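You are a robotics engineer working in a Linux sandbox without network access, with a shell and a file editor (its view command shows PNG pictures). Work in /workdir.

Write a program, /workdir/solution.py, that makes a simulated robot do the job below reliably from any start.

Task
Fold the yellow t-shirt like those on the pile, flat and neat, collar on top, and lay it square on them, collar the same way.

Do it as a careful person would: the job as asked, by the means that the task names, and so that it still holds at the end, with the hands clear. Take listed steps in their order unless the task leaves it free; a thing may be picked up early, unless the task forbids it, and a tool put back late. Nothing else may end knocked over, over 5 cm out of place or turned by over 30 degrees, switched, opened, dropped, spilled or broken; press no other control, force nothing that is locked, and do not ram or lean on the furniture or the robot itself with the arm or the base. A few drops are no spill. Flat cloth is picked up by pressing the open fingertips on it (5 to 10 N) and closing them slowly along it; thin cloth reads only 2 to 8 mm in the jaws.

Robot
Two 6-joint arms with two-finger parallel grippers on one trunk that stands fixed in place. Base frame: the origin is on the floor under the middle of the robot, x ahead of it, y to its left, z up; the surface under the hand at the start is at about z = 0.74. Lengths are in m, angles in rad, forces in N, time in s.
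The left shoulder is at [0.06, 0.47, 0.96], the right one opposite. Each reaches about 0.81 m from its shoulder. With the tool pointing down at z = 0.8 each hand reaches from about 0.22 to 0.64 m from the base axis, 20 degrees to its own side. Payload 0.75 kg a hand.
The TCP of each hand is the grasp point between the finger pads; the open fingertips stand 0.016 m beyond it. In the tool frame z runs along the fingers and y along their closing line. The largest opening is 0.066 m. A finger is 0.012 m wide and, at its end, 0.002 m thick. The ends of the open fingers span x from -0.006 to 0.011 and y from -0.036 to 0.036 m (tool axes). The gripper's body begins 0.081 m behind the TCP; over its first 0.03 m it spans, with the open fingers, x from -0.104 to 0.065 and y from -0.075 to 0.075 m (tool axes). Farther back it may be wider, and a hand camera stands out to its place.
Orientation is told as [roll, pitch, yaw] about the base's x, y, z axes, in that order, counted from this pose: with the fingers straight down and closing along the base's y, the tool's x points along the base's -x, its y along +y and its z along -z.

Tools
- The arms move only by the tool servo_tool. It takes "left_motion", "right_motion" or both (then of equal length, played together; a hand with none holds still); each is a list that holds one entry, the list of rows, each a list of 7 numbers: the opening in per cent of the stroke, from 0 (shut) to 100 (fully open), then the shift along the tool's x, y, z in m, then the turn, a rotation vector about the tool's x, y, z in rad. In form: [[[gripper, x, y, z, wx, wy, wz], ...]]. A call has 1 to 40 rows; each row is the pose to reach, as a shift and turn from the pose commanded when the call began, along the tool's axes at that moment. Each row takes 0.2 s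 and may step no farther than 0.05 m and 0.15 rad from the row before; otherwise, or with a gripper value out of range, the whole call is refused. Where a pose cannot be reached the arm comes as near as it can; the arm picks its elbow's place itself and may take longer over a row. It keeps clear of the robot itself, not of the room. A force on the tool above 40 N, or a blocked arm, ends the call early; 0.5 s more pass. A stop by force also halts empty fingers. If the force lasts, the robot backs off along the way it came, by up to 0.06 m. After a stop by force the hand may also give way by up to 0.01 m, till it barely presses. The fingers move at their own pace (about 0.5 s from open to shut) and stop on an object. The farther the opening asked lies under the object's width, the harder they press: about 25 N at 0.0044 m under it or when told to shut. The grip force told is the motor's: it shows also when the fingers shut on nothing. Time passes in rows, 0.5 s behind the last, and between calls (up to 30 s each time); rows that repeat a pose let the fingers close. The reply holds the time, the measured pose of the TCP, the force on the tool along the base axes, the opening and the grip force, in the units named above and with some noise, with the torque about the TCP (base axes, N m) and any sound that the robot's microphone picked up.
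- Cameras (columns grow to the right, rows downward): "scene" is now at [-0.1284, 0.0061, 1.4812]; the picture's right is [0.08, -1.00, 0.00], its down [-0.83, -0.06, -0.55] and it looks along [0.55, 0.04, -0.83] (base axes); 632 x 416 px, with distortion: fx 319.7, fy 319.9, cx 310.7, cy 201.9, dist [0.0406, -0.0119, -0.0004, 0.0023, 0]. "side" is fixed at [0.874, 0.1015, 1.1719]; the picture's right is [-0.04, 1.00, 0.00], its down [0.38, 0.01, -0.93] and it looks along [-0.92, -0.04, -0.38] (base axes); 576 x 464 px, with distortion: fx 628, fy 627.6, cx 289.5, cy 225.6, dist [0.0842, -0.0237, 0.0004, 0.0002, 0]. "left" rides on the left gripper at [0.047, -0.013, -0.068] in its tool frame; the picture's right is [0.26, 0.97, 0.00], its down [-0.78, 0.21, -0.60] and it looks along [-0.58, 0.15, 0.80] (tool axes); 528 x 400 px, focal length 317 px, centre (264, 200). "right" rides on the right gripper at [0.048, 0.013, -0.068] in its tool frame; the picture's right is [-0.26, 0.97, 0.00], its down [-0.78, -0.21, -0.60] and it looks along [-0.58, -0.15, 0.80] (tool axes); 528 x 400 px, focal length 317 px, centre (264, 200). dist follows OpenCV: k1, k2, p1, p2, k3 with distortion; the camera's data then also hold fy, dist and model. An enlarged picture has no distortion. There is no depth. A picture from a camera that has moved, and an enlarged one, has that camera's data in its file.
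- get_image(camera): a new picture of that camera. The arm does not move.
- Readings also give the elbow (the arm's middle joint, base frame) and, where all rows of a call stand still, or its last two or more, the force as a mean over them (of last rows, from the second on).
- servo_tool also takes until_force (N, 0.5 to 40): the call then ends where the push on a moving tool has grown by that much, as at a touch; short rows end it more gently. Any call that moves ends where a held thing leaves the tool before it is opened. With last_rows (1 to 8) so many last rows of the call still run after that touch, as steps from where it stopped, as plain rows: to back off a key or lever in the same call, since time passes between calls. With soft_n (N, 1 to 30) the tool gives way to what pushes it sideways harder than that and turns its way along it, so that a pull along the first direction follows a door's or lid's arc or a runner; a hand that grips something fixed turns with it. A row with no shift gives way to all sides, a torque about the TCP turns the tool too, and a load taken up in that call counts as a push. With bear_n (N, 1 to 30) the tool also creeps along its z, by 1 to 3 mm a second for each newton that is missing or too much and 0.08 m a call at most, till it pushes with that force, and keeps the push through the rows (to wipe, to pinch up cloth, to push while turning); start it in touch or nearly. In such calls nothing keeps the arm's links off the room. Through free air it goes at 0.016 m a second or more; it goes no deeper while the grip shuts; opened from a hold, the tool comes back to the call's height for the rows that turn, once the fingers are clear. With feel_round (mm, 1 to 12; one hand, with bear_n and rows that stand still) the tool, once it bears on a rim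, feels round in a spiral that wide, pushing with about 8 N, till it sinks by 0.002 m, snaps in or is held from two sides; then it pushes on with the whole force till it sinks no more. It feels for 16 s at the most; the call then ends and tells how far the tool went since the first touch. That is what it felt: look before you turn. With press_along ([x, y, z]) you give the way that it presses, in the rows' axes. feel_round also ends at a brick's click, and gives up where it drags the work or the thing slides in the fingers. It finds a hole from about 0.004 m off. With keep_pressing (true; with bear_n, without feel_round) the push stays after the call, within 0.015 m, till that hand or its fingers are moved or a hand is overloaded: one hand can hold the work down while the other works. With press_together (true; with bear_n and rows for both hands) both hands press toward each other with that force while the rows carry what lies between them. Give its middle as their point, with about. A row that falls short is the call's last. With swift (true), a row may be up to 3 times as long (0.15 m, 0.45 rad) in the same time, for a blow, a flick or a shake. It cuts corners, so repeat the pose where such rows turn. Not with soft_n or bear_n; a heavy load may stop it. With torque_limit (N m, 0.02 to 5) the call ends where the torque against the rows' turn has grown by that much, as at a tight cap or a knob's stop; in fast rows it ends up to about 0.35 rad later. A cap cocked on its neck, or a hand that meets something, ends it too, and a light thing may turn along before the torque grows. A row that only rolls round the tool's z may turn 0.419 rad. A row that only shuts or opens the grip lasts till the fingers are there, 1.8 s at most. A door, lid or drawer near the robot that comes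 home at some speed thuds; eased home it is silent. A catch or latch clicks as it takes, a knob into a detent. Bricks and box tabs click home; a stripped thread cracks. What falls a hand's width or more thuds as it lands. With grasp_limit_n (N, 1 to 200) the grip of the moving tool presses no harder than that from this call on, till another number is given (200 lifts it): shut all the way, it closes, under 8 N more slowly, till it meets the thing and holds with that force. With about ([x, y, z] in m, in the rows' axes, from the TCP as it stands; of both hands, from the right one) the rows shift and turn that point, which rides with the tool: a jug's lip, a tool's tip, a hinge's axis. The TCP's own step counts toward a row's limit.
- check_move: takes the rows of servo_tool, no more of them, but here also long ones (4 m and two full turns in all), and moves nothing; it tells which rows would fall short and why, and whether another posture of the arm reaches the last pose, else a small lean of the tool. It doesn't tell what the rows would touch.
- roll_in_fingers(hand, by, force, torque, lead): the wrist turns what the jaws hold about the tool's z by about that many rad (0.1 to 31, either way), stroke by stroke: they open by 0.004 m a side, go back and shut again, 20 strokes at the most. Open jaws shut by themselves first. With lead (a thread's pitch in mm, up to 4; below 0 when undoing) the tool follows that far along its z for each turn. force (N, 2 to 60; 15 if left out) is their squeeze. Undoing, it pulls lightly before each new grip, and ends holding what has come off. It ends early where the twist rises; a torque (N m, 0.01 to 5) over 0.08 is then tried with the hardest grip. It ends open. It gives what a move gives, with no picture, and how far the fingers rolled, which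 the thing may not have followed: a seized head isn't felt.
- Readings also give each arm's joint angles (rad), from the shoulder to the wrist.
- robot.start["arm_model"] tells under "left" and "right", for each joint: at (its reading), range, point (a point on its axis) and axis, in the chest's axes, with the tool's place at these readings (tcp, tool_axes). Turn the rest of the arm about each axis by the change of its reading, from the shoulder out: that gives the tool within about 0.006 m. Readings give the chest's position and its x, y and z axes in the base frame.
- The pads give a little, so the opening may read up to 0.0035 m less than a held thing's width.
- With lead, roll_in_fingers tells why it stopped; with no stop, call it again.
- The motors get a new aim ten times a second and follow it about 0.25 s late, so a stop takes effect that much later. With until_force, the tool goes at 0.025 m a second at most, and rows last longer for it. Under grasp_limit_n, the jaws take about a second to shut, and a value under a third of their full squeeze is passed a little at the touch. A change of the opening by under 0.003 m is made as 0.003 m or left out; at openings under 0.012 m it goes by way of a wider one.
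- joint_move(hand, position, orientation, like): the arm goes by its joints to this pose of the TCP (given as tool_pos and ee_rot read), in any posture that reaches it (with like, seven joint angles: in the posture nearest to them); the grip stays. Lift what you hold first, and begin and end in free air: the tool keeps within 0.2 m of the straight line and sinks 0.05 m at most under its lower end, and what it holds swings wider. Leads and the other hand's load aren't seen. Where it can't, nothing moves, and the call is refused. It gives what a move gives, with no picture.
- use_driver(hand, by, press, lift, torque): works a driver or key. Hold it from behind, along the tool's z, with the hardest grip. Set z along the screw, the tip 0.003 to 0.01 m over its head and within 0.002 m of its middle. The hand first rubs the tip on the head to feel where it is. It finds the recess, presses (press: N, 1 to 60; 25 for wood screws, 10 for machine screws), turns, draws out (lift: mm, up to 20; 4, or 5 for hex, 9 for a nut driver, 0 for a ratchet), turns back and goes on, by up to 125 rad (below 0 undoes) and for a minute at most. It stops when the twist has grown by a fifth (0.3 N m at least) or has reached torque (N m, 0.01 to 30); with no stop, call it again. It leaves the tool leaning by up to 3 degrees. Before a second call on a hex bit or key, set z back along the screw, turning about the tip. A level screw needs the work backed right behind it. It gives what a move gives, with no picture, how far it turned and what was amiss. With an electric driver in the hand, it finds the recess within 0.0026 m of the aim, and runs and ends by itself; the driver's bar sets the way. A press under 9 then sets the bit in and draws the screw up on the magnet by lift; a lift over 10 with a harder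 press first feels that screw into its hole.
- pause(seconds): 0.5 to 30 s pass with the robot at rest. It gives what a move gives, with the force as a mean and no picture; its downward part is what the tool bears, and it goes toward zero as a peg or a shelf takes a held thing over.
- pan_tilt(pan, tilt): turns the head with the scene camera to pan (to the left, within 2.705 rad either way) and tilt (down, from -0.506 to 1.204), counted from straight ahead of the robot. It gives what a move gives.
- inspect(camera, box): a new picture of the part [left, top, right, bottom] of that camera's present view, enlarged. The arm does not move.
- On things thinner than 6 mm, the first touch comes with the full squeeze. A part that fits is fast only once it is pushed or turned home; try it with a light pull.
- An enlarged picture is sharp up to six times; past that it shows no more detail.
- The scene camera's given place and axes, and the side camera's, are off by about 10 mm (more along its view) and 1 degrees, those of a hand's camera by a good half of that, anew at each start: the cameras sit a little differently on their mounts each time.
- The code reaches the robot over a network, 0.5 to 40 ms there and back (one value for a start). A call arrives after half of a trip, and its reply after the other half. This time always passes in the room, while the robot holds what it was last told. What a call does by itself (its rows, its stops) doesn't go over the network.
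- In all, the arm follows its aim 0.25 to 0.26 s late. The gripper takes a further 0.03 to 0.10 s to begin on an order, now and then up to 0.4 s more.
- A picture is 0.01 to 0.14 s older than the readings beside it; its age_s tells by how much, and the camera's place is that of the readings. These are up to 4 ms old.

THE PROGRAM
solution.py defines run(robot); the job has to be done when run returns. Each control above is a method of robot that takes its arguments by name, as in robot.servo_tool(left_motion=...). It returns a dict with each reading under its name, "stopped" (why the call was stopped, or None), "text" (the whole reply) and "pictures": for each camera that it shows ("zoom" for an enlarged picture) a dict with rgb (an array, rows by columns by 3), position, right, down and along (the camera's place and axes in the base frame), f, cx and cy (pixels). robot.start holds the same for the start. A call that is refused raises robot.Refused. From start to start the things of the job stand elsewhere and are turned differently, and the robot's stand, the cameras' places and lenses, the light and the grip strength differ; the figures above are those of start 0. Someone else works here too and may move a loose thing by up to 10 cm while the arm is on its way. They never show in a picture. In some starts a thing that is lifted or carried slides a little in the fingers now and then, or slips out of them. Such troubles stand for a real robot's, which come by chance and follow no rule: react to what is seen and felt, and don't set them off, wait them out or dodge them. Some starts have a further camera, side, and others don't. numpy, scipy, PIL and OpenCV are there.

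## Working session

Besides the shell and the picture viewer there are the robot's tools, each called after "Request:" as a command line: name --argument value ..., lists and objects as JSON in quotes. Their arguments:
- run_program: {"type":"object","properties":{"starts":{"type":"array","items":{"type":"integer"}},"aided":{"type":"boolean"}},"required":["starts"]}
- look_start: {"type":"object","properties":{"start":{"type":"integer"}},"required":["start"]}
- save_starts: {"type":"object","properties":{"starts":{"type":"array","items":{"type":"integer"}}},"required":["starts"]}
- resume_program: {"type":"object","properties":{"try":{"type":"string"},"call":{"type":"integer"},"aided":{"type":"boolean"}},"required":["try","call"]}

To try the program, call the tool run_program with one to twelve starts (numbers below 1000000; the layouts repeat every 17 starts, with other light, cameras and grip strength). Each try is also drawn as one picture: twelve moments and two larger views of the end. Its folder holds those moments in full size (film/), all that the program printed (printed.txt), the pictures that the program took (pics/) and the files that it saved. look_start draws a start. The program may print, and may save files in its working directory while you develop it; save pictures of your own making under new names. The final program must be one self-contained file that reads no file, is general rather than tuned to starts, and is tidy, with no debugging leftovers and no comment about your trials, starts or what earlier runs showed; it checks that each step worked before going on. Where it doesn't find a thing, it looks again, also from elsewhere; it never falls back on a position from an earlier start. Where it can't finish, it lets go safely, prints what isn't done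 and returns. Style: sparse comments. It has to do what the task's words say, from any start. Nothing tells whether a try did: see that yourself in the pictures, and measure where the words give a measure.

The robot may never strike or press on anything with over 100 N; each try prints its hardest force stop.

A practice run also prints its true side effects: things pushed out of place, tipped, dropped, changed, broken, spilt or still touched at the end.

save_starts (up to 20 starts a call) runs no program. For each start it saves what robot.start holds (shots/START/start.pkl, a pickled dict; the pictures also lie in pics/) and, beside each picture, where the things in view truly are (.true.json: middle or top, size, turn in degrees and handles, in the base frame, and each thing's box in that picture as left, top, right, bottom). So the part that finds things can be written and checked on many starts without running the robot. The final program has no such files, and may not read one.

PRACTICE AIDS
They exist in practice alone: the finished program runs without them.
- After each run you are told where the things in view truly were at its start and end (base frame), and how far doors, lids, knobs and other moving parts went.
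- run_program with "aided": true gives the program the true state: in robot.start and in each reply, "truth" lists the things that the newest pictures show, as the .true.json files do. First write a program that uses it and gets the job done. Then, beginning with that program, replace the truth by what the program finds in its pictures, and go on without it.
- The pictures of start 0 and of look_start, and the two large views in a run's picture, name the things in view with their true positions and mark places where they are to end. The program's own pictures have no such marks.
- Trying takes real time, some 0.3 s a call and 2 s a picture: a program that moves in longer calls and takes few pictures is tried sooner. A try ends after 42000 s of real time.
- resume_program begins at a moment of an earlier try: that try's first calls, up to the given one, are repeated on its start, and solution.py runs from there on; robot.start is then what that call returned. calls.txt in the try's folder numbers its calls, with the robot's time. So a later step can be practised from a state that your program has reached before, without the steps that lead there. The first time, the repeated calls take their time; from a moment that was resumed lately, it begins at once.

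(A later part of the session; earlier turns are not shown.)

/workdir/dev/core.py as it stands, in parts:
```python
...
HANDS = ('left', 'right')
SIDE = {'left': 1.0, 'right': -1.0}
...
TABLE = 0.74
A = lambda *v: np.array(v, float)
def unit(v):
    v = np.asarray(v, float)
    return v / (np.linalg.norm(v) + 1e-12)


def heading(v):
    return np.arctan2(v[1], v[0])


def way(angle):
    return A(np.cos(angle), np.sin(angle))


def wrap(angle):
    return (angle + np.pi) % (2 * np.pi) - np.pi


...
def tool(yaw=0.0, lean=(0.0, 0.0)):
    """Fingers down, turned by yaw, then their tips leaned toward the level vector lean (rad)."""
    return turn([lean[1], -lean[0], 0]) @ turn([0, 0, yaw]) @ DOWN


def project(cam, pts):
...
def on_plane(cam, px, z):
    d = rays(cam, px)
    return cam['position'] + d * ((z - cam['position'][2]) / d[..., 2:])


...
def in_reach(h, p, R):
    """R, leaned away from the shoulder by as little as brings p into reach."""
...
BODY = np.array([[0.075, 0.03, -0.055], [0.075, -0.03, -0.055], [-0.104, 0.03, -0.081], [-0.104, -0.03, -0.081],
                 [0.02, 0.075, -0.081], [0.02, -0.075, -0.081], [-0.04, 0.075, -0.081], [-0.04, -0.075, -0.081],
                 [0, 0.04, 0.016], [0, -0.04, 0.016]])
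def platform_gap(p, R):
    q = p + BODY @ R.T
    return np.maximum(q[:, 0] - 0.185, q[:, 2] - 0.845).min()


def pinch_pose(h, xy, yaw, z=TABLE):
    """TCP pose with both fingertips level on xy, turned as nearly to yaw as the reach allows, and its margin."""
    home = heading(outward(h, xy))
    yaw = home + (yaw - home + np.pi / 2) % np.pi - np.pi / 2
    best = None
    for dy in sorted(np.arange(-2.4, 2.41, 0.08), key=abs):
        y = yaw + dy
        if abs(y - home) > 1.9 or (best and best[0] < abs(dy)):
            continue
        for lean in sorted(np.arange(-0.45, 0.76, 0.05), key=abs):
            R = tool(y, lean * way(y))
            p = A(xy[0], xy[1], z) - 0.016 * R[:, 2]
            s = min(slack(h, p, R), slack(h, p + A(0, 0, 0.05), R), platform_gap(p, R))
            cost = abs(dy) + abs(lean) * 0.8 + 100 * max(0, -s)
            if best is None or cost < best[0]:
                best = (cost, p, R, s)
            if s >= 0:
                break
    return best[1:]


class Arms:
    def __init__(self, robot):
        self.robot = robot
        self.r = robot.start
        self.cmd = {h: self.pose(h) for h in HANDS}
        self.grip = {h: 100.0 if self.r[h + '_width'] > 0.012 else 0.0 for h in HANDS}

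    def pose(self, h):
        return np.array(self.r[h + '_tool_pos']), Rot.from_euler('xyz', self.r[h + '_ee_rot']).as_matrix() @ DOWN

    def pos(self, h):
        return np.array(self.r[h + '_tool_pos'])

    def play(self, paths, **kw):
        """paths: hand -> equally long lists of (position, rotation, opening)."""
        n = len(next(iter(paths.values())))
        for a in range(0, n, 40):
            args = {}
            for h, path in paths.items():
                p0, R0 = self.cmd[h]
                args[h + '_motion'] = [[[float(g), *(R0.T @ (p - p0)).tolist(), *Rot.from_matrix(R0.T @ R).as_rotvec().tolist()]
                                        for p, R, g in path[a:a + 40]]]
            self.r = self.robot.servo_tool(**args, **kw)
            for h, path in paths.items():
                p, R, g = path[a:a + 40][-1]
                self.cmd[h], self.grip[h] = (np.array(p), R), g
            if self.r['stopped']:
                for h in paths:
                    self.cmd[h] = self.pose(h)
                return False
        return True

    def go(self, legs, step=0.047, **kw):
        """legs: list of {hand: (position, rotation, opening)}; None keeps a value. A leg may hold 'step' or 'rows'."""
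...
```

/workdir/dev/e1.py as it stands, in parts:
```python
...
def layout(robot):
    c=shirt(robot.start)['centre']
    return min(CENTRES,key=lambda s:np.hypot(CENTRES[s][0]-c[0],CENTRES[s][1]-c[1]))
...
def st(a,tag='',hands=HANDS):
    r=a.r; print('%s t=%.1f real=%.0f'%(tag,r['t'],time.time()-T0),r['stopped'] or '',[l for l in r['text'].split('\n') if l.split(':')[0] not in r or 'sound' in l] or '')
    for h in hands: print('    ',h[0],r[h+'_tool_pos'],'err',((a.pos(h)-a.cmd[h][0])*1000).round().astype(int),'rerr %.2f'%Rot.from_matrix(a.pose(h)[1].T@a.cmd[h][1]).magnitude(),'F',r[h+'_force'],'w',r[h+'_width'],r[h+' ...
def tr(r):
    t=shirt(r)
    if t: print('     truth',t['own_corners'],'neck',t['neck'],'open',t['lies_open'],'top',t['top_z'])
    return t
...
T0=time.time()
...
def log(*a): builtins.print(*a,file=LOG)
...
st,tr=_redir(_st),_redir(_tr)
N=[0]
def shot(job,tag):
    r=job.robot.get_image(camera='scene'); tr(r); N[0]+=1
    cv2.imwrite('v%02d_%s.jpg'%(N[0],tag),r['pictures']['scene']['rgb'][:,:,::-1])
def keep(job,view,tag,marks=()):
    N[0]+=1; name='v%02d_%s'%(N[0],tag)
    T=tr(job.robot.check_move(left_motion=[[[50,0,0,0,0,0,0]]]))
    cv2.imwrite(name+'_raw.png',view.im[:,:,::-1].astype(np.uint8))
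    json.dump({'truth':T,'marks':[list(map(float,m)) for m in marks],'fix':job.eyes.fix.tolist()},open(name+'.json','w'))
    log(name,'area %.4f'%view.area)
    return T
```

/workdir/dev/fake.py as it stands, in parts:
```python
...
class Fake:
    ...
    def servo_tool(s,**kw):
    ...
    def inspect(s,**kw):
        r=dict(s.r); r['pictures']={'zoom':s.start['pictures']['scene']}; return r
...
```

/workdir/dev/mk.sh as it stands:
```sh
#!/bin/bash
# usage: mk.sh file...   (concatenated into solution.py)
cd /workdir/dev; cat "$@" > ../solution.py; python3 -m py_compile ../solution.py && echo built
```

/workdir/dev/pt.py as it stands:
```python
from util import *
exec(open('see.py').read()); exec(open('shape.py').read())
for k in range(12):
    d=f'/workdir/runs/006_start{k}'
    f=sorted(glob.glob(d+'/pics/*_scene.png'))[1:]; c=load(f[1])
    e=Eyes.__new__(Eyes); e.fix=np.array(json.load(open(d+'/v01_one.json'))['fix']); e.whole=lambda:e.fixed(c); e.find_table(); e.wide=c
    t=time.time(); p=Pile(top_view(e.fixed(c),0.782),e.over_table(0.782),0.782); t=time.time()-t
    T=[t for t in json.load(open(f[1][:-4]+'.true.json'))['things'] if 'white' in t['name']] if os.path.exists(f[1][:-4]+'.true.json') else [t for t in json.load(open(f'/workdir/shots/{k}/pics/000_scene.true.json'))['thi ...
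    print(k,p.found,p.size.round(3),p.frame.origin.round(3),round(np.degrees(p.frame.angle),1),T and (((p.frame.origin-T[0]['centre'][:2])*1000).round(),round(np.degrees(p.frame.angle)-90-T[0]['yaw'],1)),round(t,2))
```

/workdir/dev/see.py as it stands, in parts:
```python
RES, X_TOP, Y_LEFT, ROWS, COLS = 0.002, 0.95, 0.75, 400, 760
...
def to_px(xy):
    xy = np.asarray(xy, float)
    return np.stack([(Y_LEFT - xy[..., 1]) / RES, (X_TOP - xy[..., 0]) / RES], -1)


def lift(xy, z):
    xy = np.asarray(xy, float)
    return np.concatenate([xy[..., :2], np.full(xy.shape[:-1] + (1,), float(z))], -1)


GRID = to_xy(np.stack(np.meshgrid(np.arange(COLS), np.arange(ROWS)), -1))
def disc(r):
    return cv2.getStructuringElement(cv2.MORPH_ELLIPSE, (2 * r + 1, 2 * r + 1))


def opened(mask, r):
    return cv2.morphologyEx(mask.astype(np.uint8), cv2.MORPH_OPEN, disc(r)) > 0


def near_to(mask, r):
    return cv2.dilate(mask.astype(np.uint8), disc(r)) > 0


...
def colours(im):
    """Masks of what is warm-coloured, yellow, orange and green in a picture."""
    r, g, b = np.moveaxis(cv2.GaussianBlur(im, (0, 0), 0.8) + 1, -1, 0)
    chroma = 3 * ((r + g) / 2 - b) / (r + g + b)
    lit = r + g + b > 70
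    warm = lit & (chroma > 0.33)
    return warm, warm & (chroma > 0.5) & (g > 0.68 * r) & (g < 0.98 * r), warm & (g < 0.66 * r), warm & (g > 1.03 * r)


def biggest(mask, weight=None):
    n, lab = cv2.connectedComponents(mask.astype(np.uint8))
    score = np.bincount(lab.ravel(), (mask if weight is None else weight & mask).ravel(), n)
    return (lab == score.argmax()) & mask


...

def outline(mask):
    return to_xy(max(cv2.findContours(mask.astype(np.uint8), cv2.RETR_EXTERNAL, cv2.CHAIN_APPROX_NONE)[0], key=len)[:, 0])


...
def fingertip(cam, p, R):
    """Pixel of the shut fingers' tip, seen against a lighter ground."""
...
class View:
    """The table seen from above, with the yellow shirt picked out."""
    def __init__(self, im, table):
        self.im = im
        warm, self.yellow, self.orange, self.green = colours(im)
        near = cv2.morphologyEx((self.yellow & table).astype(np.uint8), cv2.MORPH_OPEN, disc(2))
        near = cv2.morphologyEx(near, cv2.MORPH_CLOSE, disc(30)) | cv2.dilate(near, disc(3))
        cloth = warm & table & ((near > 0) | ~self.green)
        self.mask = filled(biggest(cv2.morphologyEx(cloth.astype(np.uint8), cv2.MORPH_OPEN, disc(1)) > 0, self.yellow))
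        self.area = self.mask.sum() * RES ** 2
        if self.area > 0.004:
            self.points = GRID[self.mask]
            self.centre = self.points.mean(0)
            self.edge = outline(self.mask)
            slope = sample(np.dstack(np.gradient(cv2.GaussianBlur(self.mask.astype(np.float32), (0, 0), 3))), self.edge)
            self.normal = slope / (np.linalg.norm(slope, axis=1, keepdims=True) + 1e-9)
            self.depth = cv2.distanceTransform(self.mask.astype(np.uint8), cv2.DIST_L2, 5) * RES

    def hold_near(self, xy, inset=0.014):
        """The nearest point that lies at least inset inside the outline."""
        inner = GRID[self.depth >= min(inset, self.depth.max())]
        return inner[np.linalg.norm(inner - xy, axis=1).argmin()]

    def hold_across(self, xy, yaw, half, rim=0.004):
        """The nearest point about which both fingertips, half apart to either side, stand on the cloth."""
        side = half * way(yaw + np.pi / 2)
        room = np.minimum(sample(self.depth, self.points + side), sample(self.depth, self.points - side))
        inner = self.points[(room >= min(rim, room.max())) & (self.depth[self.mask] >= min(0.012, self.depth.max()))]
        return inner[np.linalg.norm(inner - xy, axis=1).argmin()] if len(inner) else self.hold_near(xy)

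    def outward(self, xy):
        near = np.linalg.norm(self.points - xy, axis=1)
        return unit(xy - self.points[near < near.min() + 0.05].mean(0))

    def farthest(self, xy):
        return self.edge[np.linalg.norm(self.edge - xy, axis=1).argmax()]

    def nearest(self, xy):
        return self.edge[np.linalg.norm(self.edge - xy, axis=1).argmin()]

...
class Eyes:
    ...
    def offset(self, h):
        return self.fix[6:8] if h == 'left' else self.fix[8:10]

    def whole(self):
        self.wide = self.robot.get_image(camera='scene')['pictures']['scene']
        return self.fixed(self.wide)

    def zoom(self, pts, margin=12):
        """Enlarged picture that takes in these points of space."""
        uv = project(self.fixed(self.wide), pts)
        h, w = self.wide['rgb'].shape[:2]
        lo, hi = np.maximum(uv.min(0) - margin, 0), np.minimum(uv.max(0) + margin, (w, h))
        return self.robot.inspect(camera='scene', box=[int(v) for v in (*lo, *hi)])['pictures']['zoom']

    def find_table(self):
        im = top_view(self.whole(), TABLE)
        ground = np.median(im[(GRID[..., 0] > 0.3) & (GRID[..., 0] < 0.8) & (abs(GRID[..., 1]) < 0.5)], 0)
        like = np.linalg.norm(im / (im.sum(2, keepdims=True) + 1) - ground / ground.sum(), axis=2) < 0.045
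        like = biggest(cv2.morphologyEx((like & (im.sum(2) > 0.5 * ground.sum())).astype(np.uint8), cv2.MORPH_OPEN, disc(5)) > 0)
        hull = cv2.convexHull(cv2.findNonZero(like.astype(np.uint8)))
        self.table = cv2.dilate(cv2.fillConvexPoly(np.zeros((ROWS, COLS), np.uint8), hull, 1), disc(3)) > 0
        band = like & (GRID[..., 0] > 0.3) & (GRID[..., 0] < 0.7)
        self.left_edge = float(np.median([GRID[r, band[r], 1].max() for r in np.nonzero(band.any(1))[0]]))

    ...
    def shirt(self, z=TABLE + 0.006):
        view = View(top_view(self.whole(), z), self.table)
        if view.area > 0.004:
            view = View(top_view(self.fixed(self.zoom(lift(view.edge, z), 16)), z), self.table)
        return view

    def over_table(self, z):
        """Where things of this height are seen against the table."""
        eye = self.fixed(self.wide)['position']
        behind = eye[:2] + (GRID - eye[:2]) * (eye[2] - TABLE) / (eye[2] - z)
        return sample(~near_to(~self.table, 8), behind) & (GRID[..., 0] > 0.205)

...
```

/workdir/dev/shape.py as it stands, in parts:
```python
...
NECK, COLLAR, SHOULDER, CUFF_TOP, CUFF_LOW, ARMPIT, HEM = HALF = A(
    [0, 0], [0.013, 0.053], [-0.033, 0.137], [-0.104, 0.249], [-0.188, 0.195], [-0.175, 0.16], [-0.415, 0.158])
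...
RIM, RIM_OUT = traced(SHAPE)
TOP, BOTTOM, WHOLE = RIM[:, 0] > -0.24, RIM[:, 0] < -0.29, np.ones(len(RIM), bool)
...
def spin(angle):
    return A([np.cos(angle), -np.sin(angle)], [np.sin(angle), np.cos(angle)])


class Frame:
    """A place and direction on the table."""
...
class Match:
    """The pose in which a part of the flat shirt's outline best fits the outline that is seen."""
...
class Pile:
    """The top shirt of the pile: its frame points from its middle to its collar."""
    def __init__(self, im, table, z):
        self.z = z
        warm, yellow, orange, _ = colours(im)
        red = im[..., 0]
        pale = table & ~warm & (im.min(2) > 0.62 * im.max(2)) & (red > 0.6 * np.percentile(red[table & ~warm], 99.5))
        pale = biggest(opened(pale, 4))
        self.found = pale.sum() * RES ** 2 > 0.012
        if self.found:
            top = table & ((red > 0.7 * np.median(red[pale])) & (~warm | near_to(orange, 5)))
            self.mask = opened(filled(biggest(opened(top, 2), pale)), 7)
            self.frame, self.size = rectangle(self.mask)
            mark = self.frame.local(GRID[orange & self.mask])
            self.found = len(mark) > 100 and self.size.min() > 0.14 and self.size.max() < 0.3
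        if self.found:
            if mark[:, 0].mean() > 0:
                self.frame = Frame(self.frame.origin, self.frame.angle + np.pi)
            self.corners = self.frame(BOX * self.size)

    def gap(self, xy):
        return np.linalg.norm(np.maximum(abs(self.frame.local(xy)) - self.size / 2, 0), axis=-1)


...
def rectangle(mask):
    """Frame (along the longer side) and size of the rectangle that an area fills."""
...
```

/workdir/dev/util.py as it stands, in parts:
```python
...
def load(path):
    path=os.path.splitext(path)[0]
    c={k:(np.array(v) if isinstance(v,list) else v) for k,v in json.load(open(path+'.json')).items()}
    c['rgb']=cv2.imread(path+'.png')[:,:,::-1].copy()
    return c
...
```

```bash
cd /workdir/dev; sed -i 's/& (GRID\[..., 0\] > 0.205)/\& (GRID[..., 0] > 0.205) \& (GRID[..., 0] < 0.85)/' see.py; python3 pt.py | tail -2
cp act.py act_old.py; cp x.py x_old.py
cat > act.py <<'E'


UP = A(0, 0, 1)
PARK = {'left': A(0.29, 0.42, 1.08), 'right': A(0.29, -0.5, 1.08)}
INWARD = {'left': -np.pi / 2, 'right': np.pi / 2}


class Setback(Exception):
    """A step has not worked."""


def reaches(h, xy):
    return np.linalg.norm(xy - A(0.06, 0.47 * SIDE[h])) < 0.685 and xy[0] > 0.205


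def low_pose(h, xy, z, R):
    """Pose with the fingertips at xy and z, or as little higher as keeps the gripper clear."""
    for rise in np.arange(0, 0.1, 0.003):
        p = lift(xy, z + rise) - 0.016 * in_reach(h, lift(xy, z + rise + 0.012), R)[:, 2]
        lean = in_reach(h, p, R)
        if (p + BODY[:8] @ lean.T)[:, 2].min() > TABLE + 0.018 and platform_gap(p, lean) > -0.008:
            break
    return p, lean


class Hands:
    """Picking up, carrying and laying down cloth."""

    def __init__(self, robot):
        self.robot = robot
        self.arms = Arms(robot)
        self.yaw = {h: 0.0 for h in HANDS}
        self.held = ()
        self.park(0)
        self.eyes = Eyes(robot)

    def park(self, opening=None, hands=HANDS):
        a = self.arms
        rise = {h: (lift(a.cmd[h][0], max(a.cmd[h][0][2], 0.88)),) for h in hands}
        a.go([rise, {h: (PARK[h], tool(), opening) for h in hands}], step=0.12, swift=True)

    def calibrate(self):
        a, eyes, seen = self.arms, self.eyes, []
        for x, y in ((0.3, 0.36), (0.58, 0.4), (0.57, 0.2), (0.33, 0.1)):
            a.go({h: (A(x, SIDE[h] * y - (0.1 if h == 'right' else 0), 0.875), tool(), 0) for h in HANDS}, step=0.08, swift=True)
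            a.go({h: (a.cmd[h][0] - 0.015 * UP,) for h in HANDS})
            for h in HANDS:
                p, R = a.pose(h)
                cam = eyes.zoom([p + A(0, 0.1, -0.05), p + A(0, -0.1, -0.05), p + 0.12 * UP])
                px, tip = fingertip(cam, p, R), p + R @ A(0.003, 0, 0.016)
                if px is not None and np.linalg.norm(on_plane(cam, px, tip[2]) - tip) < 0.06:
                    seen.append((h, cam, tip, px))
        misfit = eyes.calibrate(seen)
        log('calibration', (misfit * 1000).round(1), (eyes.fix * 1000).round())  #D
        self.park(60)
        eyes.find_table()

    def tip(self, h):
        p, R = self.arms.pose(h)
        return (p + 0.016 * R[:, 2])[:2] + self.eyes.offset(h)

    def place(self, h, xy, z, yaw=None, lean=(0, 0)):
        return low_pose(h, xy - self.eyes.offset(h), z, tool(self.yaw[h] if yaw is None else yaw, lean))

    def carry(self, legs, **kw):
        a = self.arms
        if not a.go(legs, **kw):
            st(a, 'STOP')  #D
            raise Setback('a move was stopped')
        if any(a.r[h + '_width'] < 0.0006 for h in self.held):
            st(a, 'LOST')  #D
            raise Setback('the cloth slipped')

    def pinch(self, holds, opening=0.04, z=TABLE, hover=0.04, rise=0.04, least_lean=0.0, press=7.0):
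        """holds: hand -> (point, yaw). Presses the open fingertips on the cloth there and shuts them."""
        a = self.arms
        poses = {h: pinch_pose(h, xy - self.eyes.offset(h), yaw, z, least_lean)[:2] for h, (xy, yaw) in holds.items()}
        self.carry([{h: (p + (hover + 0.07) * UP, R, opening / 0.00066) for h, (p, R) in poses.items()},
                    {**{h: (p + hover * UP,) for h, (p, R) in poses.items()}, 'step': 0.04}], step=0.1, swift=True)
        lag, sink = {}, {}
        for h, (p, R) in poses.items():
            self.yaw[h] = heading([R[1, 1], -R[0, 1]])
            self.yaw[h] += 2 * np.pi * round((heading(outward(h, p)) - self.yaw[h]) / (2 * np.pi))
            lag[h] = a.pos(h) - a.cmd[h][0]
            sink[h] = press * np.linalg.norm(p[:2] - A(0.06, 0.47 * SIDE[h])) ** 2 / 300
        self.carry({**{h: (p - lag[h] + (0.003 - 0.5 * sink[h]) * UP,) for h, (p, R) in poses.items()}, 'step': 0.025})
        st(a, 'down', poses)  #D
        level = {h: np.clip(a.pos(h)[2], p[2], p[2] + 0.03) for h, (p, R) in poses.items()}
        self.held = tuple(h for h in HANDS if h in self.held or h in poses)
        self.carry([{h: (lift(a.cmd[h][0], level[h] - lag[h][2] - sink[h] - 0.001) if h in poses else None,) for h in HANDS},
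                    {h: (None, None, 0) for h in poses},
                    {h: (lift(poses[h][0], level[h] + rise + 0.01),) for h in poses}])
        st(a, 'shut', poses)  #D

    def let_go(self, opening=60, away=None):
        a = self.arms
        hands = self.held or HANDS
        self.held = ()
        a.go([{h: (None, None, opening) for h in HANDS},
              {h: (a.cmd[h][0] + lift((away or {}).get(h, A(0, 0)), 0.04),) for h in hands}])
        self.park(60)

    def set_down(self, goals, **kw):
        """Brings the fingertips to goals (hand -> (point, height)), making up for the arms' lag."""
        a = self.arms
        legs = {}
        for h, (xy, z) in goals.items():
            lag = (a.pos(h) - a.cmd[h][0])[:2].clip(-0.012, 0.012)
            legs[h] = self.place(h, xy - 0.7 * lag, z - 0.004, **kw.get(h, {}))
        self.carry(legs, step=0.02)
        for h, (xy, z) in goals.items(): log('   set down', h, 'off', ((self.tip(h) - xy) * 1000).round(), 'z', a.pos(h)[2])  #D

    def pair(self, mid, z, span, turned=0.0):
        across = way(turned + np.pi / 2)
        legs = {}
        for h in HANDS:
            xy = mid + SIDE[h] * span / 2 * across
            home = heading(outward(h, xy))
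            R = tool(home + np.clip(self.yaw[h] + turned - home, -2.0, 2.0))
            legs[h] = low_pose(h, xy - self.eyes.offset(h), z, R) if z < 0.83 else (lift(xy, z + 0.016), R)
        return legs

    def hold_up(self, mid, z, limit):
        """Lifts what both hands hold and draws it taut between them; gives the span."""
        a = self.arms
        line = self.tip('left') - self.tip('right')
        span = np.linalg.norm(line)
        for h in HANDS:
            self.yaw[h] -= wrap(heading(line) - np.pi / 2)
        self.carry(self.pair(mid, z, span), step=0.07, swift=True)
        while True:
            got = np.linalg.norm((a.pos('left') - a.pos('right'))[:2])
            log('   span %.3f got %.3f' % (span, got))  #D
            if span - got > 0.018 or span >= limit:
                return got
            span = min(span + 0.035, limit)
            self.carry(self.pair(mid, z, span))


def trail(start, end, top, bottom):
    """Way down for the hand of a hanging cloth, so that the cloth lies out taut from start toward end."""
    return [(start + s * (end - start), bottom + h * (top - bottom)) for s, h in ((0.34, 0.72), (0.66, 0.42), (0.89, 0.16), (1.0, 0.0))]
E
cat > job.py <<'E'


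FOLDED = A(0.229, 0.189)


class Job(Hands):
    def __init__(self, robot):
        super().__init__(robot)
        self.calibrate()
        self.pile = self.eyes.pile(0.78)
        log('pile', self.pile.frame.origin, np.degrees(self.pile.frame.angle), self.pile.size)  #D

    def look(self, tag=''):
        view = self.eyes.shirt()
        keep(self, view, tag)  #D
        return view

    def end_hold(self, view, xy, inset):
        return view.hold_near(xy, inset), heading(view.outward(xy))

    def share(self, ends):
        """Gives each hand one of two points, or None where they are out of reach."""
        for left, right in (sorted(ends, key=lambda p: -p[1]), sorted(ends, key=lambda p: p[1])):
            if reaches('left', left) and reaches('right', right) and left[1] > right[1] - 0.03 and np.linalg.norm(left - right) > 0.19:
                return {'left': left, 'right': right}

    def draw_out(self, view, point, inset):
        """Hangs the shirt from one point and draws it out to the left; the hand keeps hold."""
        self.pinch({'left': self.end_hold(view, point, inset)}, hover=0.07)
        start, end = A(0.33, -0.12), A(0.48, min(0.42, self.eyes.left_edge - 0.1))
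        R = tool(self.yaw['left'])
        self.carry([{'left': (lift(start + A(0.03, 0.08), 1.2), R), 'step': 0.08}, {'left': (lift(start, 1.31), R), 'step': 0.06},
                    {'left': (None,), 'rows': 2}] +
                   [{'left': (lift(xy, z), R), 'step': 0.07} for xy, z in trail(start, end, 1.3, TABLE + 0.03)], swift=True)

    def lay_out(self, drop):
        """Stretches the shirt between the hands and lays it down toward the robot."""
        y = max(0.115, self.pile.corners[:, 1].max() + 0.25)
        top = TABLE + drop + 0.03
        span = self.hold_up(A(0.55, y), top, 0.56) + 0.005
        shot(self, 'held')  #D
        far, near = A(0.64, y), A(0.295, y)
        self.carry([self.pair(far, top - 0.03, span)] + [self.pair(xy, z, span) for xy, z in trail(far, near, top - 0.03, TABLE + 0.008)],
                   step=0.06, swift=True)
        self.let_go()

    def lane(self):
        """Sideways place for the flat shirt that keeps it off the pile."""
        for y in np.arange(0.01, 0.07, 0.005):
            if self.pile.gap(Frame((0.655, y), 0)(RIM)).min() > 0.015:
                break
        return y

    def front_faces_me(self, span):
        mid = (self.arms.pos('left') + self.arms.pos('right')) / 2
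        chest = mid + np.array([[0, y, z] for y in np.arange(-0.11, 0.11, 0.004) for z in np.arange(-0.36, -0.16, 0.004)])
        cam = self.eyes.whole()
        u, v = np.round(project(cam, chest)).astype(int).T
        share = colours(cam['rgb'].astype(np.float32))[2][v, u].mean()
        log('print share', share)  #D
        return share > 0.03

    def lay_by_hem(self, view, corners, may_turn=True):
        """Hangs the shirt by its hem corners and lays it face down, collar away; turns it round first if need be."""
        along = heading(corners['left'] - corners['right'])
        holds = {}
        for h, xy in corners.items():
            yaw = pinch_yaw(h, view.hold_near(xy), along)
            holds[h] = view.hold_across(xy, yaw, 0.017), yaw
        log('hem holds', holds)  #D
        self.pinch(holds, opening=0.034)
        y = self.lane()
        top = TABLE + 0.44
        span = self.hold_up(A(0.5, y + 0.03), top, 0.3) + 0.004
        for h in HANDS:
            self.yaw[h] = INWARD[h] + np.pi * round((self.yaw[h] - INWARD[h]) / np.pi)
        front = self.front_faces_me(span)
        shot(self, 'hem')  #D
        if may_turn and not front:
            start, end = A(0.47, 0.18), A(0.39, -0.01)
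            legs = [self.pair(start, top, span, 0.5)]
            legs += [self.pair(xy, z, span - 0.01, t) for (xy, z), t in zip(trail(start, end, top - 0.12, TABLE + 0.02), (1.0, 1.45, 1.75, 1.8))]
            self.carry(legs, step=0.06, swift=True)
            spots = {'left': self.tip('right'), 'right': self.tip('left')}
            self.let_go()
            view = self.look('turned')
            out = unit(spots['left'] - spots['right'])
            corners = {h: view.nearest(spots[h] + 0.04 * SIDE[h] * out + 0.03 * spin(-np.pi / 2) @ out) for h in HANDS}
            return self.lay_by_hem(view, corners, False)
        far, near = A(0.7 - y / 2, y), A(0.255, y)
        self.carry([{**self.pair(far, top, span), 'step': 0.09}, {**self.pair(far, top - 0.07, span), 'step': 0.07}] +
                   [self.pair(xy, z, span) for xy, z in trail(far, near, top - 0.07, TABLE + 0.006)], step=0.06, swift=True)
        st(self.arms, 'laid')  #D
        self.let_go()

    def hem_corners(self, view):
        match = Match(view, BOTTOM)
        log('hem score', round(match.score, 2))  #D
        if match.score > 0.86:
            return [view.nearest(match.frame(HEM * (1, s) + A(-0.02, 0.02 * s))) for s in (1, -1)]

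    def sleeve_ends(self, view):
        match, s = max(((Match(view, TOP & (RIM[:, 1] * s > 0.05)), s) for s in (1, -1)), key=lambda m: m[0].score)
        log('sleeve score', round(match.score, 2))  #D
        if match.score > 0.72:
            local = match.frame.local(view.edge)
            other = view.edge[np.argmax(local @ A(0.5, -s) - 2 * np.maximum(-0.2 - local[:, 0], 0))]
            return [view.nearest(match.frame(CUFF_TOP * (1, s) + A(0, 0.02 * s))), other]

    def spread(self):
        """Works the shirt open until it lies flat, face down and collar away."""
        done, inset = [], 0.02
        for _ in range(12):
            view = self.look('state')
            match = Match(view, WHOLE)
            log('whole score', round(match.score, 2), match.frame.origin.round(3), round(np.degrees(match.frame.angle)), done)  #D
            if match.score > 0.62 and abs(match.frame.angle) < 0.3 and (view.orange & view.mask).sum() < 100 and match.fit[BOTTOM].mean() > 0.6:
                return view, match.frame
            hem, sleeves = self.hem_corners(view), self.sleeve_ends(view)
            try:
                if hem and self.share([view.hold_near(p) for p in hem]) and done[-2:] != ['hem'] * 2:
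                    done.append('hem')
                    hands = self.share([view.hold_near(p) for p in hem])
                    self.lay_by_hem(view, {h: min(hem, key=lambda p: np.linalg.norm(p - hands[h])) for h in HANDS})
                elif sleeves and self.share([view.hold_near(p, inset) for p in sleeves]) and done[-2:] != ['sleeves'] * 2:
                    done.append('sleeves')
                    hands = self.share([view.hold_near(p, inset) for p in sleeves])
                    self.pinch({h: self.end_hold(view, min(sleeves, key=lambda p: np.linalg.norm(p - hands[h])), inset) for h in HANDS})
                    self.lay_out(0.42)
                else:
                    tips = [t[1] for t in view.tips() if reaches('left', view.hold_near(t[1], inset))]
                    point = tips[0]
                    if done[-1:] == ['drawn']:
                        point = max(tips, key=lambda p: np.linalg.norm(p - A(0.48, 0.42)))
                    done.append('drawn')
                    self.draw_out(view, point, inset)
                    view = self.look('drawn')
                    end = view.farthest(self.tip('left'))
                    length = np.linalg.norm(end - self.tip('left'))
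                    log('length', length)  #D
                    if length > (0.41 if done[-2:] == ['drawn'] * 2 else 0.45) and reaches('right', view.hold_near(end)):
                        self.pinch({'right': self.end_hold(view, end, 0.016)})
                        done.append('ends')
                        self.lay_out(0.33)
                    else:
                        self.let_go()
                inset = 0.02
            except Setback as why:
                log('setback', why)  #D
                inset = min(inset + 0.008, 0.036)
                self.put_down()
        raise Setback('the shirt would not lie flat')

    def put_down(self):
        a = self.arms
        holding = [h for h in HANDS if h in self.held and a.r[h + '_width'] > 0.0006 and a.cmd[h][0][2] > 0.85]
        if holding:
            a.go({h: self.place(h, A(0.38, 0.1 + 0.17 * SIDE[h]), TABLE + 0.06, 0.0) for h in holding}, step=0.07, swift=True)
        self.let_go()

    def turn_over(self, goals, height, land=0.012, leans=None):
        """Carries what the hands hold along a low arc to the goals and leaves it there."""
        starts = {h: self.tip(h) for h in goals}
        extra = {h: {'lean': leans[h]} if leans else {} for h in goals}
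        legs = [{h: self.place(h, starts[h] + t * (goals[h] - starts[h]), TABLE + land + 0.008 + up * height[h], **extra[h]) for h in goals}
                for t, up in ((0.2, 0.75), (0.5, 1.0), (0.8, 0.7), (0.96, 0.25))]
        self.carry(legs, step=0.03)
        self.set_down({h: (goals[h], TABLE + land) for h in goals}, **extra)
        self.let_go(40, {h: 0.015 * unit(goals[h] - starts[h]) for h in goals})

    def flap_hold(self, view, frame, h, s, part):
        if part == 'sleeve':
            want, yaw = frame(A(-0.125, 0.23 * s)), frame.angle
        else:
            want, yaw = frame((HEM + A(-0.01, 0.01)) * (1, s)), frame.angle - s * np.pi / 4
        yaw = pinch_yaw(h, view.hold_near(want), yaw)
        xy = view.hold_across(want, yaw, 0.017, 0.003)
        u, v = frame.local(xy)
        flap = s * v - FOLDED[1] / 2
        return (xy, yaw), frame(A(u, s * (FOLDED[1] / 2 - flap + 0.014))), 0.5 * flap

    def fold_flaps(self, view, frame, picks, leans=None):
        plan = {h: self.flap_hold(view, frame, h, s, part) for h, (s, part) in picks.items()}
        log('flaps', picks, plan)  #D
        self.pinch({h: p[0] for h, p in plan.items()}, opening=0.034, rise=0.015)
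        self.turn_over({h: p[1] for h, p in plan.items()}, {h: p[2] for h, p in plan.items()}, leans=leans)

    def refit(self, view, frame):
        match = Match.__new__(Match)
        match.view, match.tree = view, cKDTree(np.c_[view.edge, 0.02 * view.normal])
        return match

    def fold_sides(self, view, frame):
        if VARIANT % 2 == 0 and reaches('right', view.hold_near(frame(HEM))):
            self.fold_flaps(view, frame, {'left': (-1, 'hem'), 'right': (-1, 'sleeve')})
            view = self.look('side1')
            self.fold_flaps(view, frame, {'left': (1, 'sleeve'), 'right': (1, 'hem')})
        else:
            self.fold_flaps(view, frame, {'right': (-1, 'sleeve')})
            view = self.look('side1')
            self.fold_flaps(view, frame, {'left': (1, 'sleeve')})
            view = self.look('side2')
            self.fold_flaps(view, frame, {'left': (1, 'hem'), 'right': (-1, 'hem')}, {h: 0.5 * way(INWARD[h]) for h in HANDS})

    def fold_half(self, frame):
        view = self.look('strip')
        local = frame.local(view.edge)
        crease = local[:, 0].max() - FOLDED[0]
        holds, goals = {}, {}
        for h in HANDS:
            want = frame(A(HEM[0], SIDE[h] * FOLDED[1] / 2))
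            want[0] = max(want[0], 0.262)
            xy = view.hold_across(want, INWARD[h] + frame.angle, 0.017)
            u, v = frame.local(xy)
            holds[h] = xy, INWARD[h] + frame.angle
            goals[h] = frame(A(2 * crease - u - 0.02, np.clip(v, -0.082, 0.082)))
        log('half', holds, goals)  #D
        self.pinch(holds, opening=0.034, rise=0.02, least_lean=0.4)
        self.turn_over(goals, {h: 0.1 for h in HANDS}, 0.02, {h: 0.4 * way(INWARD[h]) for h in HANDS})

    def stack(self, frame):
        view = self.look('bundle')
        local = frame.local(view.points)
        near = np.percentile(local[:, 0], 0.5)
        middle = np.mean(np.percentile(local[local[:, 0] < near + 0.08, 1], (2, 98)))
        half = (0.017, 0.017, 0.028, 0.028)[VARIANT % 4]
        inset = 0.02
        pile = self.pile = self.eyes.pile(0.78)
        self.pinch({'right': (frame(A(near + inset, middle)), frame.angle + np.pi / 2)}, opening=2 * half, z=TABLE + 0.004, rise=0.02)
        twist = self.yaw['right'] - frame.angle - np.pi
        R = tool(self.yaw['right'])
        at = self.tip('right')
        self.carry([{'right': (lift(at + A(0.03, -0.01), 0.9), R)}, {'right': (lift(at + A(0.05, -0.05), 1.07), R)}], step=0.04)
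        shot(self, 'lifted')  #D
        self.yaw['right'] = pile.frame.angle + twist
        R = tool(self.yaw['right'])
        far, end = pile.frame(A(0.15, 0)), pile.frame(A(inset - pile.size[0] / 2, 0))
        self.carry([{'right': (lift((at + far) / 2, 1.07), tool(self.yaw['right'] + np.pi / 2))}, {'right': (lift(far, 1.06), R)},
                    {'right': (None,), 'rows': 3}], step=0.04)
        shot(self, 'over')  #D
        way_down = trail(far, end, 1.02, pile.z + 0.012)
        self.carry([{'right': self.place('right', xy, z)} for xy, z in way_down[:-1]], step=0.03)
        shot(self, 'draped')  #D
        self.set_down({'right': (end, pile.z + 0.012)})
        self.let_go(60, {'right': -0.015 * way(pile.frame.angle)})
        keep(self, self.eyes.shirt(0.795), 'stacked')  #D
        shot(self, 'end')  #D


def run(robot):
    global VARIANT
    VARIANT = layout(robot)
    job = Job(robot)
    try:
        view, frame = job.spread()
        job.fold_sides(view, frame)
        job.fold_half(frame)
        job.stack(frame)
    except Setback as why:
        log('FAILED', why)  #D
        job.put_down()
        job.look('failed')
E
python3 - <<'E'
s=open('/workdir/dev/core.py').read()
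s=s.replace("def pinch_pose(h, xy, yaw, z=TABLE):","def pinch_pose(h, xy, yaw, z=TABLE, least_lean=0.0):")
s=s.replace("for lean in sorted(np.arange(-0.45, 0.76, 0.05), key=abs):","for lean in np.arange(least_lean, 0.76, 0.05) if least_lean else sorted(np.arange(-0.45, 0.76, 0.05), key=abs):")
s=s.replace('''class Arms:''','''def pinch_yaw(h, xy, yaw):
    R = pinch_pose(h, xy, yaw)[1]
    return heading([R[1, 1], -R[0, 1]])


class Arms:''')
open('/workdir/dev/core.py','w').write(s)
s=open('/workdir/dev/e1.py').read()
s=s[:s.index('def shot(')]+'''def shot(job,tag):
    N[0]+=1; r=job.robot.inspect(camera='scene',box=[150,40,560,330]); tr(r)
    cv2.imwrite('v%02d_%s.jpg'%(N[0],tag),r['pictures']['zoom']['rgb'][:,:,::-1])
    if 'side' in job.robot.start.get('pictures',{}):
        cv2.imwrite('w%02d_%s.jpg'%(N[0],tag),job.robot.get_image(camera='side')['pictures']['side']['rgb'][:,:,::-1])
    log('v%02d_%s'%(N[0],tag))
'''+s[s.index('def keep('):]
open('/workdir/dev/e1.py','w').write(s)
E
cat ../runs/006_start0/printed.txt | head -5; python3 -c "
import pickle;s=pickle.load(open('/workdir/shots/0/start.pkl','rb'));print(s.keys(),s['pictures'].keys())"; ls -la ../runs/006_start0/pics | grep -c zoom; python3 -c "
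import cv2;print(cv2.imread('/workdir/runs/006_start0/pics/024_zoom.png').shape)"
```

```text
10 False [0.21  0.181] [ 0.501 -0.363] 8.0 (array([-5.,  2.]), np.float64(-0.0)) 0.09
11 True [0.216 0.18 ] [ 0.46  -0.383] -28.7 (array([-7.,  9.]), np.float64(0.3)) 0.1
dict_keys(['stopped', 'text', 't', 'left_tool_pos', 'left_ee_rot', 'left_force', 'left_torque', 'left_width', 'left_finger_force', 'left_joint angles', 'left_elbow', 'right_tool_pos', 'right_ee_rot', 'right_force', 'right_torque', 'right_width', 'right_finger_force', 'right_joint angles', 'right_elbow', 'chest position', 'chest axes', 'head pan, tilt', 'pictures', 'arm_model']) dict_keys(['scene', 'right', 'left', 'side'])
28
(415, 632, 3)
```

```bash
cd /workdir/dev; python3 - <<'E'
s=open('see.py').read()
s=s.replace('''    """Masks of what is warm-coloured, yellow, orange and green in a picture."""''','''    """Masks of what is warm-coloured, yellow and green in a picture, and its ratio of green to red."""''')
s=s.replace("warm & (g < 0.66 * r), warm & (g > 1.03 * r)","warm & (g > 1.03 * r), g / r")
s=s.replace("warm, self.yellow, self.orange, self.green = colours(im)","warm, self.yellow, self.green, hue = colours(im)")
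s=s.replace("""            self.points = GRID[self.mask]
""","""            self.print = opened(self.mask & (hue < np.median(hue[self.mask]) - 0.12), 3)
            self.points = GRID[self.mask]
""")
open('see.py','w').write(s)
s=open('shape.py').read()
a=s.index("        warm, yellow, orange, _"); b=s.index("        if self.found:\n            if mark")
s=s[:a]+'''        warm = colours(im)[0]
        red = im[..., 0]
        pale = table & ~warm & (im.min(2) > 0.62 * im.max(2)) & (red > 0.6 * np.percentile(red[table & ~warm], 99.5))
        pale = biggest(opened(pale, 4))
        self.found = pale.sum() * RES ** 2 > 0.012
        if self.found:
            self.mask = hull(biggest(opened(table & ~warm & (red > 0.7 * np.median(red[pale])), 1), pale))
            self.frame, self.size = rectangle(self.mask)
            mark = self.frame.local(GRID[warm & self.mask])
            self.found = len(mark) > 100 and self.size.min() > 0.14 and self.size.max() < 0.3
'''+s[b:]
open('shape.py','w').write(s)
s=open('see.py').read()
s=s.replace('''def outline(''','''def hull(mask):
    return cv2.fillConvexPoly(np.zeros(mask.shape, np.uint8), cv2.convexHull(cv2.findNonZero(mask.astype(np.uint8))), 1) > 0


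def outline(''')
s=s.replace('''        hull = cv2.convexHull(cv2.findNonZero(like.astype(np.uint8)))
        self.table = cv2.dilate(cv2.fillConvexPoly(np.zeros((ROWS, COLS), np.uint8), hull, 1), disc(3)) > 0
''','''        self.table = near_to(hull(like), 3)
''')
open('see.py','w').write(s)
s=open('job.py').read()
s=s.replace('''        share = colours(cam['rgb'].astype(np.float32))[2][v, u].mean()
''','''        warm, _, _, hue = (m[v, u] for m in colours(cam['rgb'].astype(np.float32)))
        share = np.mean(warm & (hue < np.percentile(hue[warm], 70) - 0.13)) if warm.any() else 0.0
''')
s=s.replace("(view.orange & view.mask).sum() < 100","view.print.sum() < 100")
a=s.index("    def refit"); b=s.index("    def fold_sides"); s=s[:a]+s[b:]
open('job.py','w').write(s)
E
python3 pt.py
cat > pr.py <<'E'
from util import *
exec(open('see.py').read())
for f in sorted(glob.glob('/workdir/runs/006_start*/v*_raw.png')):
    im=cv2.imread(f); v=View(im[:,:,::-1].astype(np.float32),(GRID[...,0]>0.2)&(GRID[...,0]<0.8)&(GRID[...,1]<0.6))
    if v.area>0.075: print(f[14:],v.print.sum(),end='; ')
E
python3 pr.py
cat > dry.py <<'E'
"""Dry run of the stages on drawn views."""
import sys,os; sys.path.insert(0,'/workdir/dev')
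from fake import *
import cv2
os.makedirs('/tmp/fake',exist_ok=True); os.chdir('/tmp/fake')
sp=importlib.util.spec_from_file_location('sol','/workdir/solution.py'); m=importlib.util.module_from_spec(sp); sp.loader.exec_module(m)
A=m.A
def draw(poly):
    im=np.zeros((m.ROWS,m.COLS,3),np.uint8); im[:]=(80,110,150); cv2.fillPoly(im,[np.round(m.to_px(poly)).astype(np.int32)],(220,180,60))
    return m.View(im.astype(np.float32),np.ones(im.shape[:2],bool))
def mk(k,variant=0):
    f=Fake(k); f.mod=m; m.VARIANT=variant
    j=m.Job.__new__(m.Job); m.Hands.__init__(j,f); j.eyes.left_edge=0.6
    T=[t for t in json.load(open(f'/workdir/shots/{k}/pics/000_scene.true.json'))['things'] if 'white' in t['name']][0]
    p=m.Pile.__new__(m.Pile); p.found=True; p.z=0.78; p.frame=m.Frame(T['centre'][:2],np.radians(T['yaw']+90)); p.size=A(0.22,0.18); p.corners=p.frame(m.BOX*p.size)
    j.pile=p; j.eyes.pile=lambda z:p
    return j
def stage(n,j): print('--',n,round(j.robot.r['t'],1))
if __name__=='__main__':
  for k,var in ((0,0),(14,1),(11,1),(3,0)):
    j=mk(k,var); y=j.lane(); print('=====',k,'lane',y)
    v=draw(A([0.3,0.0],[0.5,0.0],[0.5,0.2],[0.3,0.2])); j.eyes.shirt=lambda z=0:v
    stage('draw',j); j.draw_out(v,A(0.5,0.2),0.02); j.pinch({'right':(A(0.33,0.04),-2.0)}); stage('lay',j); j.lay_out(0.33)
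    stage('sleeves',j); j.pinch({'right':(A(0.53,0.0),-0.8),'left':(A(0.29,0.36),1.9)}); j.lay_out(0.42)
    fr=m.Frame((0.12,0.115),np.pi); v=draw(fr(m.SHAPE)); c=j.hem_corners(v); hands=j.share(c)
    res=[False,True]; j.front_faces_me=lambda s:res.pop(0)
    v1=draw(m.Frame((0.39,-0.01),1.8)(m.SHAPE+A(0.4,0))); j.eyes.shirt=lambda z=0:v1
    stage('hem',j); j.lay_by_hem(v,hands)
    fr=m.Frame((0.655,y),0); v=draw(fr(m.SHAPE)); j.eyes.shirt=lambda z=0:v
    stage('sides',j); j.fold_sides(v,fr)
    v=draw(fr(A([0.013,0.095],[-0.415,0.095],[-0.415,-0.095],[0.013,-0.095]))); stage('half',j); j.fold_half(fr)
    v=draw(fr(A([0.013,0.095],[-0.215,0.095],[-0.215,-0.095],[0.013,-0.095]))); stage('stack',j); j.stack(fr); stage('end',j)
E
./mk.sh core.py e1.py see.py shape.py act.py job.py; python3 dry.py 2>&1 | head -150
```

```text
0 True [0.22  0.183] [ 0.501 -0.393] -13.2 (array([-6.,  5.]), np.float64(-0.2)) 0.1
1 True [0.22  0.181] [ 0.406 -0.449] 32.0 [] 0.1
2 True [0.219 0.182] [ 0.427 -0.355] 21.7 (array([-3.,  4.]), np.float64(-0.3)) 0.1
3 True [0.218 0.183] [ 0.469 -0.317] 13.1 (array([-7.,  4.]), np.float64(-1.9)) 0.1
4 True [0.219 0.184] [ 0.409 -0.394] 15.4 (array([-3.,  4.]), np.float64(0.4)) 0.1
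5 True [0.219 0.184] [ 0.388 -0.498] -14.9 (array([-7.,  5.]), np.float64(0.1)) 0.11
6 True [0.218 0.182] [ 0.396 -0.379] -23.5 (array([-3.,  7.]), np.float64(0.5)) 0.11
7 True [0.218 0.182] [ 0.389 -0.463] -23.5 (array([-5.,  8.]), np.float64(-0.5)) 0.1
8 True [0.22  0.182] [ 0.506 -0.363] 17.1 (array([-6.,  1.]), np.float64(0.1)) 0.1
9 True [0.218 0.182] [ 0.385 -0.293] 24.0 (array([-2.,  2.]), np.float64(-1.0)) 0.09
10 True [0.219 0.182] [ 0.501 -0.363] 8.5 (array([-5.,  2.]), np.float64(0.5)) 0.09
11 True [0.221 0.182] [ 0.463 -0.385] -28.7 (array([-4.,  7.]), np.float64(0.3)) 0.09
006_start0/v07_apex_raw.png 0; 006_start0/v09_open_raw.png 971; 006_start0/v10_canon_raw.png 971; 006_start0/v12_end_raw.png 0; 006_start1/v09_apex_raw.png 0; 006_start10/v07_apex_raw.png 0; 006_start10/v09_open_raw.png 0; 006_start10/v10_canon_raw.png 0; 006_start10/v12_end_raw.png 1014; 006_start11/v11_open_raw.png 1323; 006_start11/v12_canon_raw.png 1323; 006_start11/v14_end_raw.png 993; 006_start2/v09_apex_raw.png 0; 006_start2/v11_open_raw.png 0; 006_start2/v12_canon_raw.png 0; 006_start2/v14_end_raw.png 0; 006_start7/v07_apex_raw.png 751; 006_start7/v09_open_raw.png 0; 006_start7/v10_canon_raw.png 0; 006_start7/v12_end_raw.png 0; 006_start8/v05_apex_raw.png 0; 006_start8/v07_open_raw.png 1203; 006_start8/v08_canon_raw.png 1203; 006_start9/v07_apex_raw.png 604; 006_start9/v09_open_raw.png 997; built
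===== 0 lane 0.01
-- draw 1.5
-- lay 15.2
-- sleeves 25.7
-- hem 40.4
-- sides 66.4
-- half 87.6
-- stack 98.5
rotvec diff 6.1603429704784265
-- end 117.2
===== 14 lane 0.06499999999999999
-- draw 1.5
-- lay 15.2
-- sleeves 25.7
-- hem 40.4
-- sides 66.0
-- half 95.5
-- stack 106.8
-- end 124.3
===== 11 lane 0.01
-- draw 1.5
-- lay 15.2
-- sleeves 25.7
-- hem 40.4
-- sides 66.4
-- half 95.9
-- stack 106.8
rotvec diff 6.158041989958094
-- end 125.9
===== 3 lane 0.05499999999999999
-- draw 1.5
-- lay 15.2
-- sleeves 25.7
-- hem 40.4
-- sides 66.0
-- half 95.5
-- stack 106.6
-- end 124.7
```

```bash
cd /workdir/dev; python3 - <<'E'
s=open('core.py').read()
a=s.index("        n = len(next(iter(paths.values())))"); b=s.index("            if self.r['stopped']:")
s=s[:a]+'''        while all(paths.values()):
            rows = {h: np.array([[g, *self.cmd[h][1].T @ (p - self.cmd[h][0]), *Rot.from_matrix(self.cmd[h][1].T @ R).as_rotvec()]
                                 for p, R, g in path[:40]]) for h, path in paths.items()}
            n = min(np.r_[np.linalg.norm(r[:, 4:], axis=1) > 2.6, True].argmax() for r in rows.values())
            self.r = self.robot.servo_tool(**{h + '_motion': [r[:n].tolist()] for h, r in rows.items()}, **kw)
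            for h, path in paths.items():
                self.cmd[h], self.grip[h] = path[n - 1][:2], path[n - 1][2]
            paths = {h: path[n:] for h, path in paths.items()}
'''+s[b:]
open('core.py','w').write(s)
s=open('job.py').read()
s=s.replace("""            view = self.look('state')
""","""            view = self.look('state')
            if time.time() - T0 > 4500: break  #D
""")
open('job.py','w').write(s)
E
./mk.sh core.py e1.py see.py shape.py act.py job.py; python3 dry.py 2>&1 | grep -v '^--' | head; python3 fake.py 0 2>&1 | tail -5; tail -30 /tmp/fake/log.txt | cut -c1-150
```

```text
built
===== 0 lane 0.01
===== 14 lane 0.06499999999999999
===== 11 lane 0.01
===== 3 lane 0.05499999999999999
     truth [[0.292, 0.159, 0.742], [0.325, 0.073, 0.742], [0.356, 0.047, 0.741], [0.308, 0.224, 0.741]] neck [0.456, 0.128, 0.742] open 0.2 top 0.813
v20_drawn area 0.0352
length 0.4035145598364451
     truth [[0.292, 0.159, 0.742], [0.325, 0.073, 0.742], [0.356, 0.047, 0.741], [0.308, 0.224, 0.741]] neck [0.456, 0.128, 0.742] open 0.2 top 0.813
v21_state area 0.0352
whole score 0.17 [ 0.076 -0.005] -140 ['drawn', 'drawn', 'drawn', 'drawn', 'drawn', 'drawn', 'drawn', 'drawn', 'drawn', 'drawn']
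hem score 0.44
sleeve score 0.57
down t=134.8 real=5  ['']
     l [0.36, 0.056, 0.756] err [0 0 0] rerr 0.00 F [-0.8, 0.2, -0.6] w 0.04 0.2
shut t=136.1 real=5  ['']
     l [0.36, 0.056, 0.806] err [0 0 0] rerr 0.00 F [-0.8, 0.2, -0.6] w 0.005 0.2
     truth [[0.292, 0.159, 0.742], [0.325, 0.073, 0.742], [0.356, 0.047, 0.741], [0.308, 0.224, 0.741]] neck [0.456, 0.128, 0.742] open 0.2 top 0.813
v22_drawn area 0.0352
length 0.4035145598364451
     truth [[0.292, 0.159, 0.742], [0.325, 0.073, 0.742], [0.356, 0.047, 0.741], [0.308, 0.224, 0.741]] neck [0.456, 0.128, 0.742] open 0.2 top 0.813
v23_state area 0.0352
whole score 0.17 [ 0.076 -0.005] -140 ['drawn', 'drawn', 'drawn', 'drawn', 'drawn', 'drawn', 'drawn', 'drawn', 'drawn', 'drawn', 'drawn']
hem score 0.44
sleeve score 0.57
down t=147.0 real=6  ['']
     l [0.36, 0.056, 0.756] err [0 0 0] rerr 0.00 F [-0.8, 0.2, -0.6] w 0.04 0.2
shut t=148.3 real=6  ['']
     l [0.36, 0.056, 0.806] err [0 0 0] rerr 0.00 F [-0.8, 0.2, -0.6] w 0.005 0.2
     truth [[0.292, 0.159, 0.742], [0.325, 0.073, 0.742], [0.356, 0.047, 0.741], [0.308, 0.224, 0.741]] neck [0.456, 0.128, 0.742] open 0.2 top 0.813
v24_drawn area 0.0352
length 0.4035145598364451
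FAILED the shirt would not lie flat
     truth [[0.292, 0.159, 0.742], [0.325, 0.073, 0.742], [0.356, 0.047, 0.741], [0.308, 0.224, 0.741]] neck [0.456, 0.128, 0.742] open 0.2 top 0.813
v25_failed area 0.0352
```

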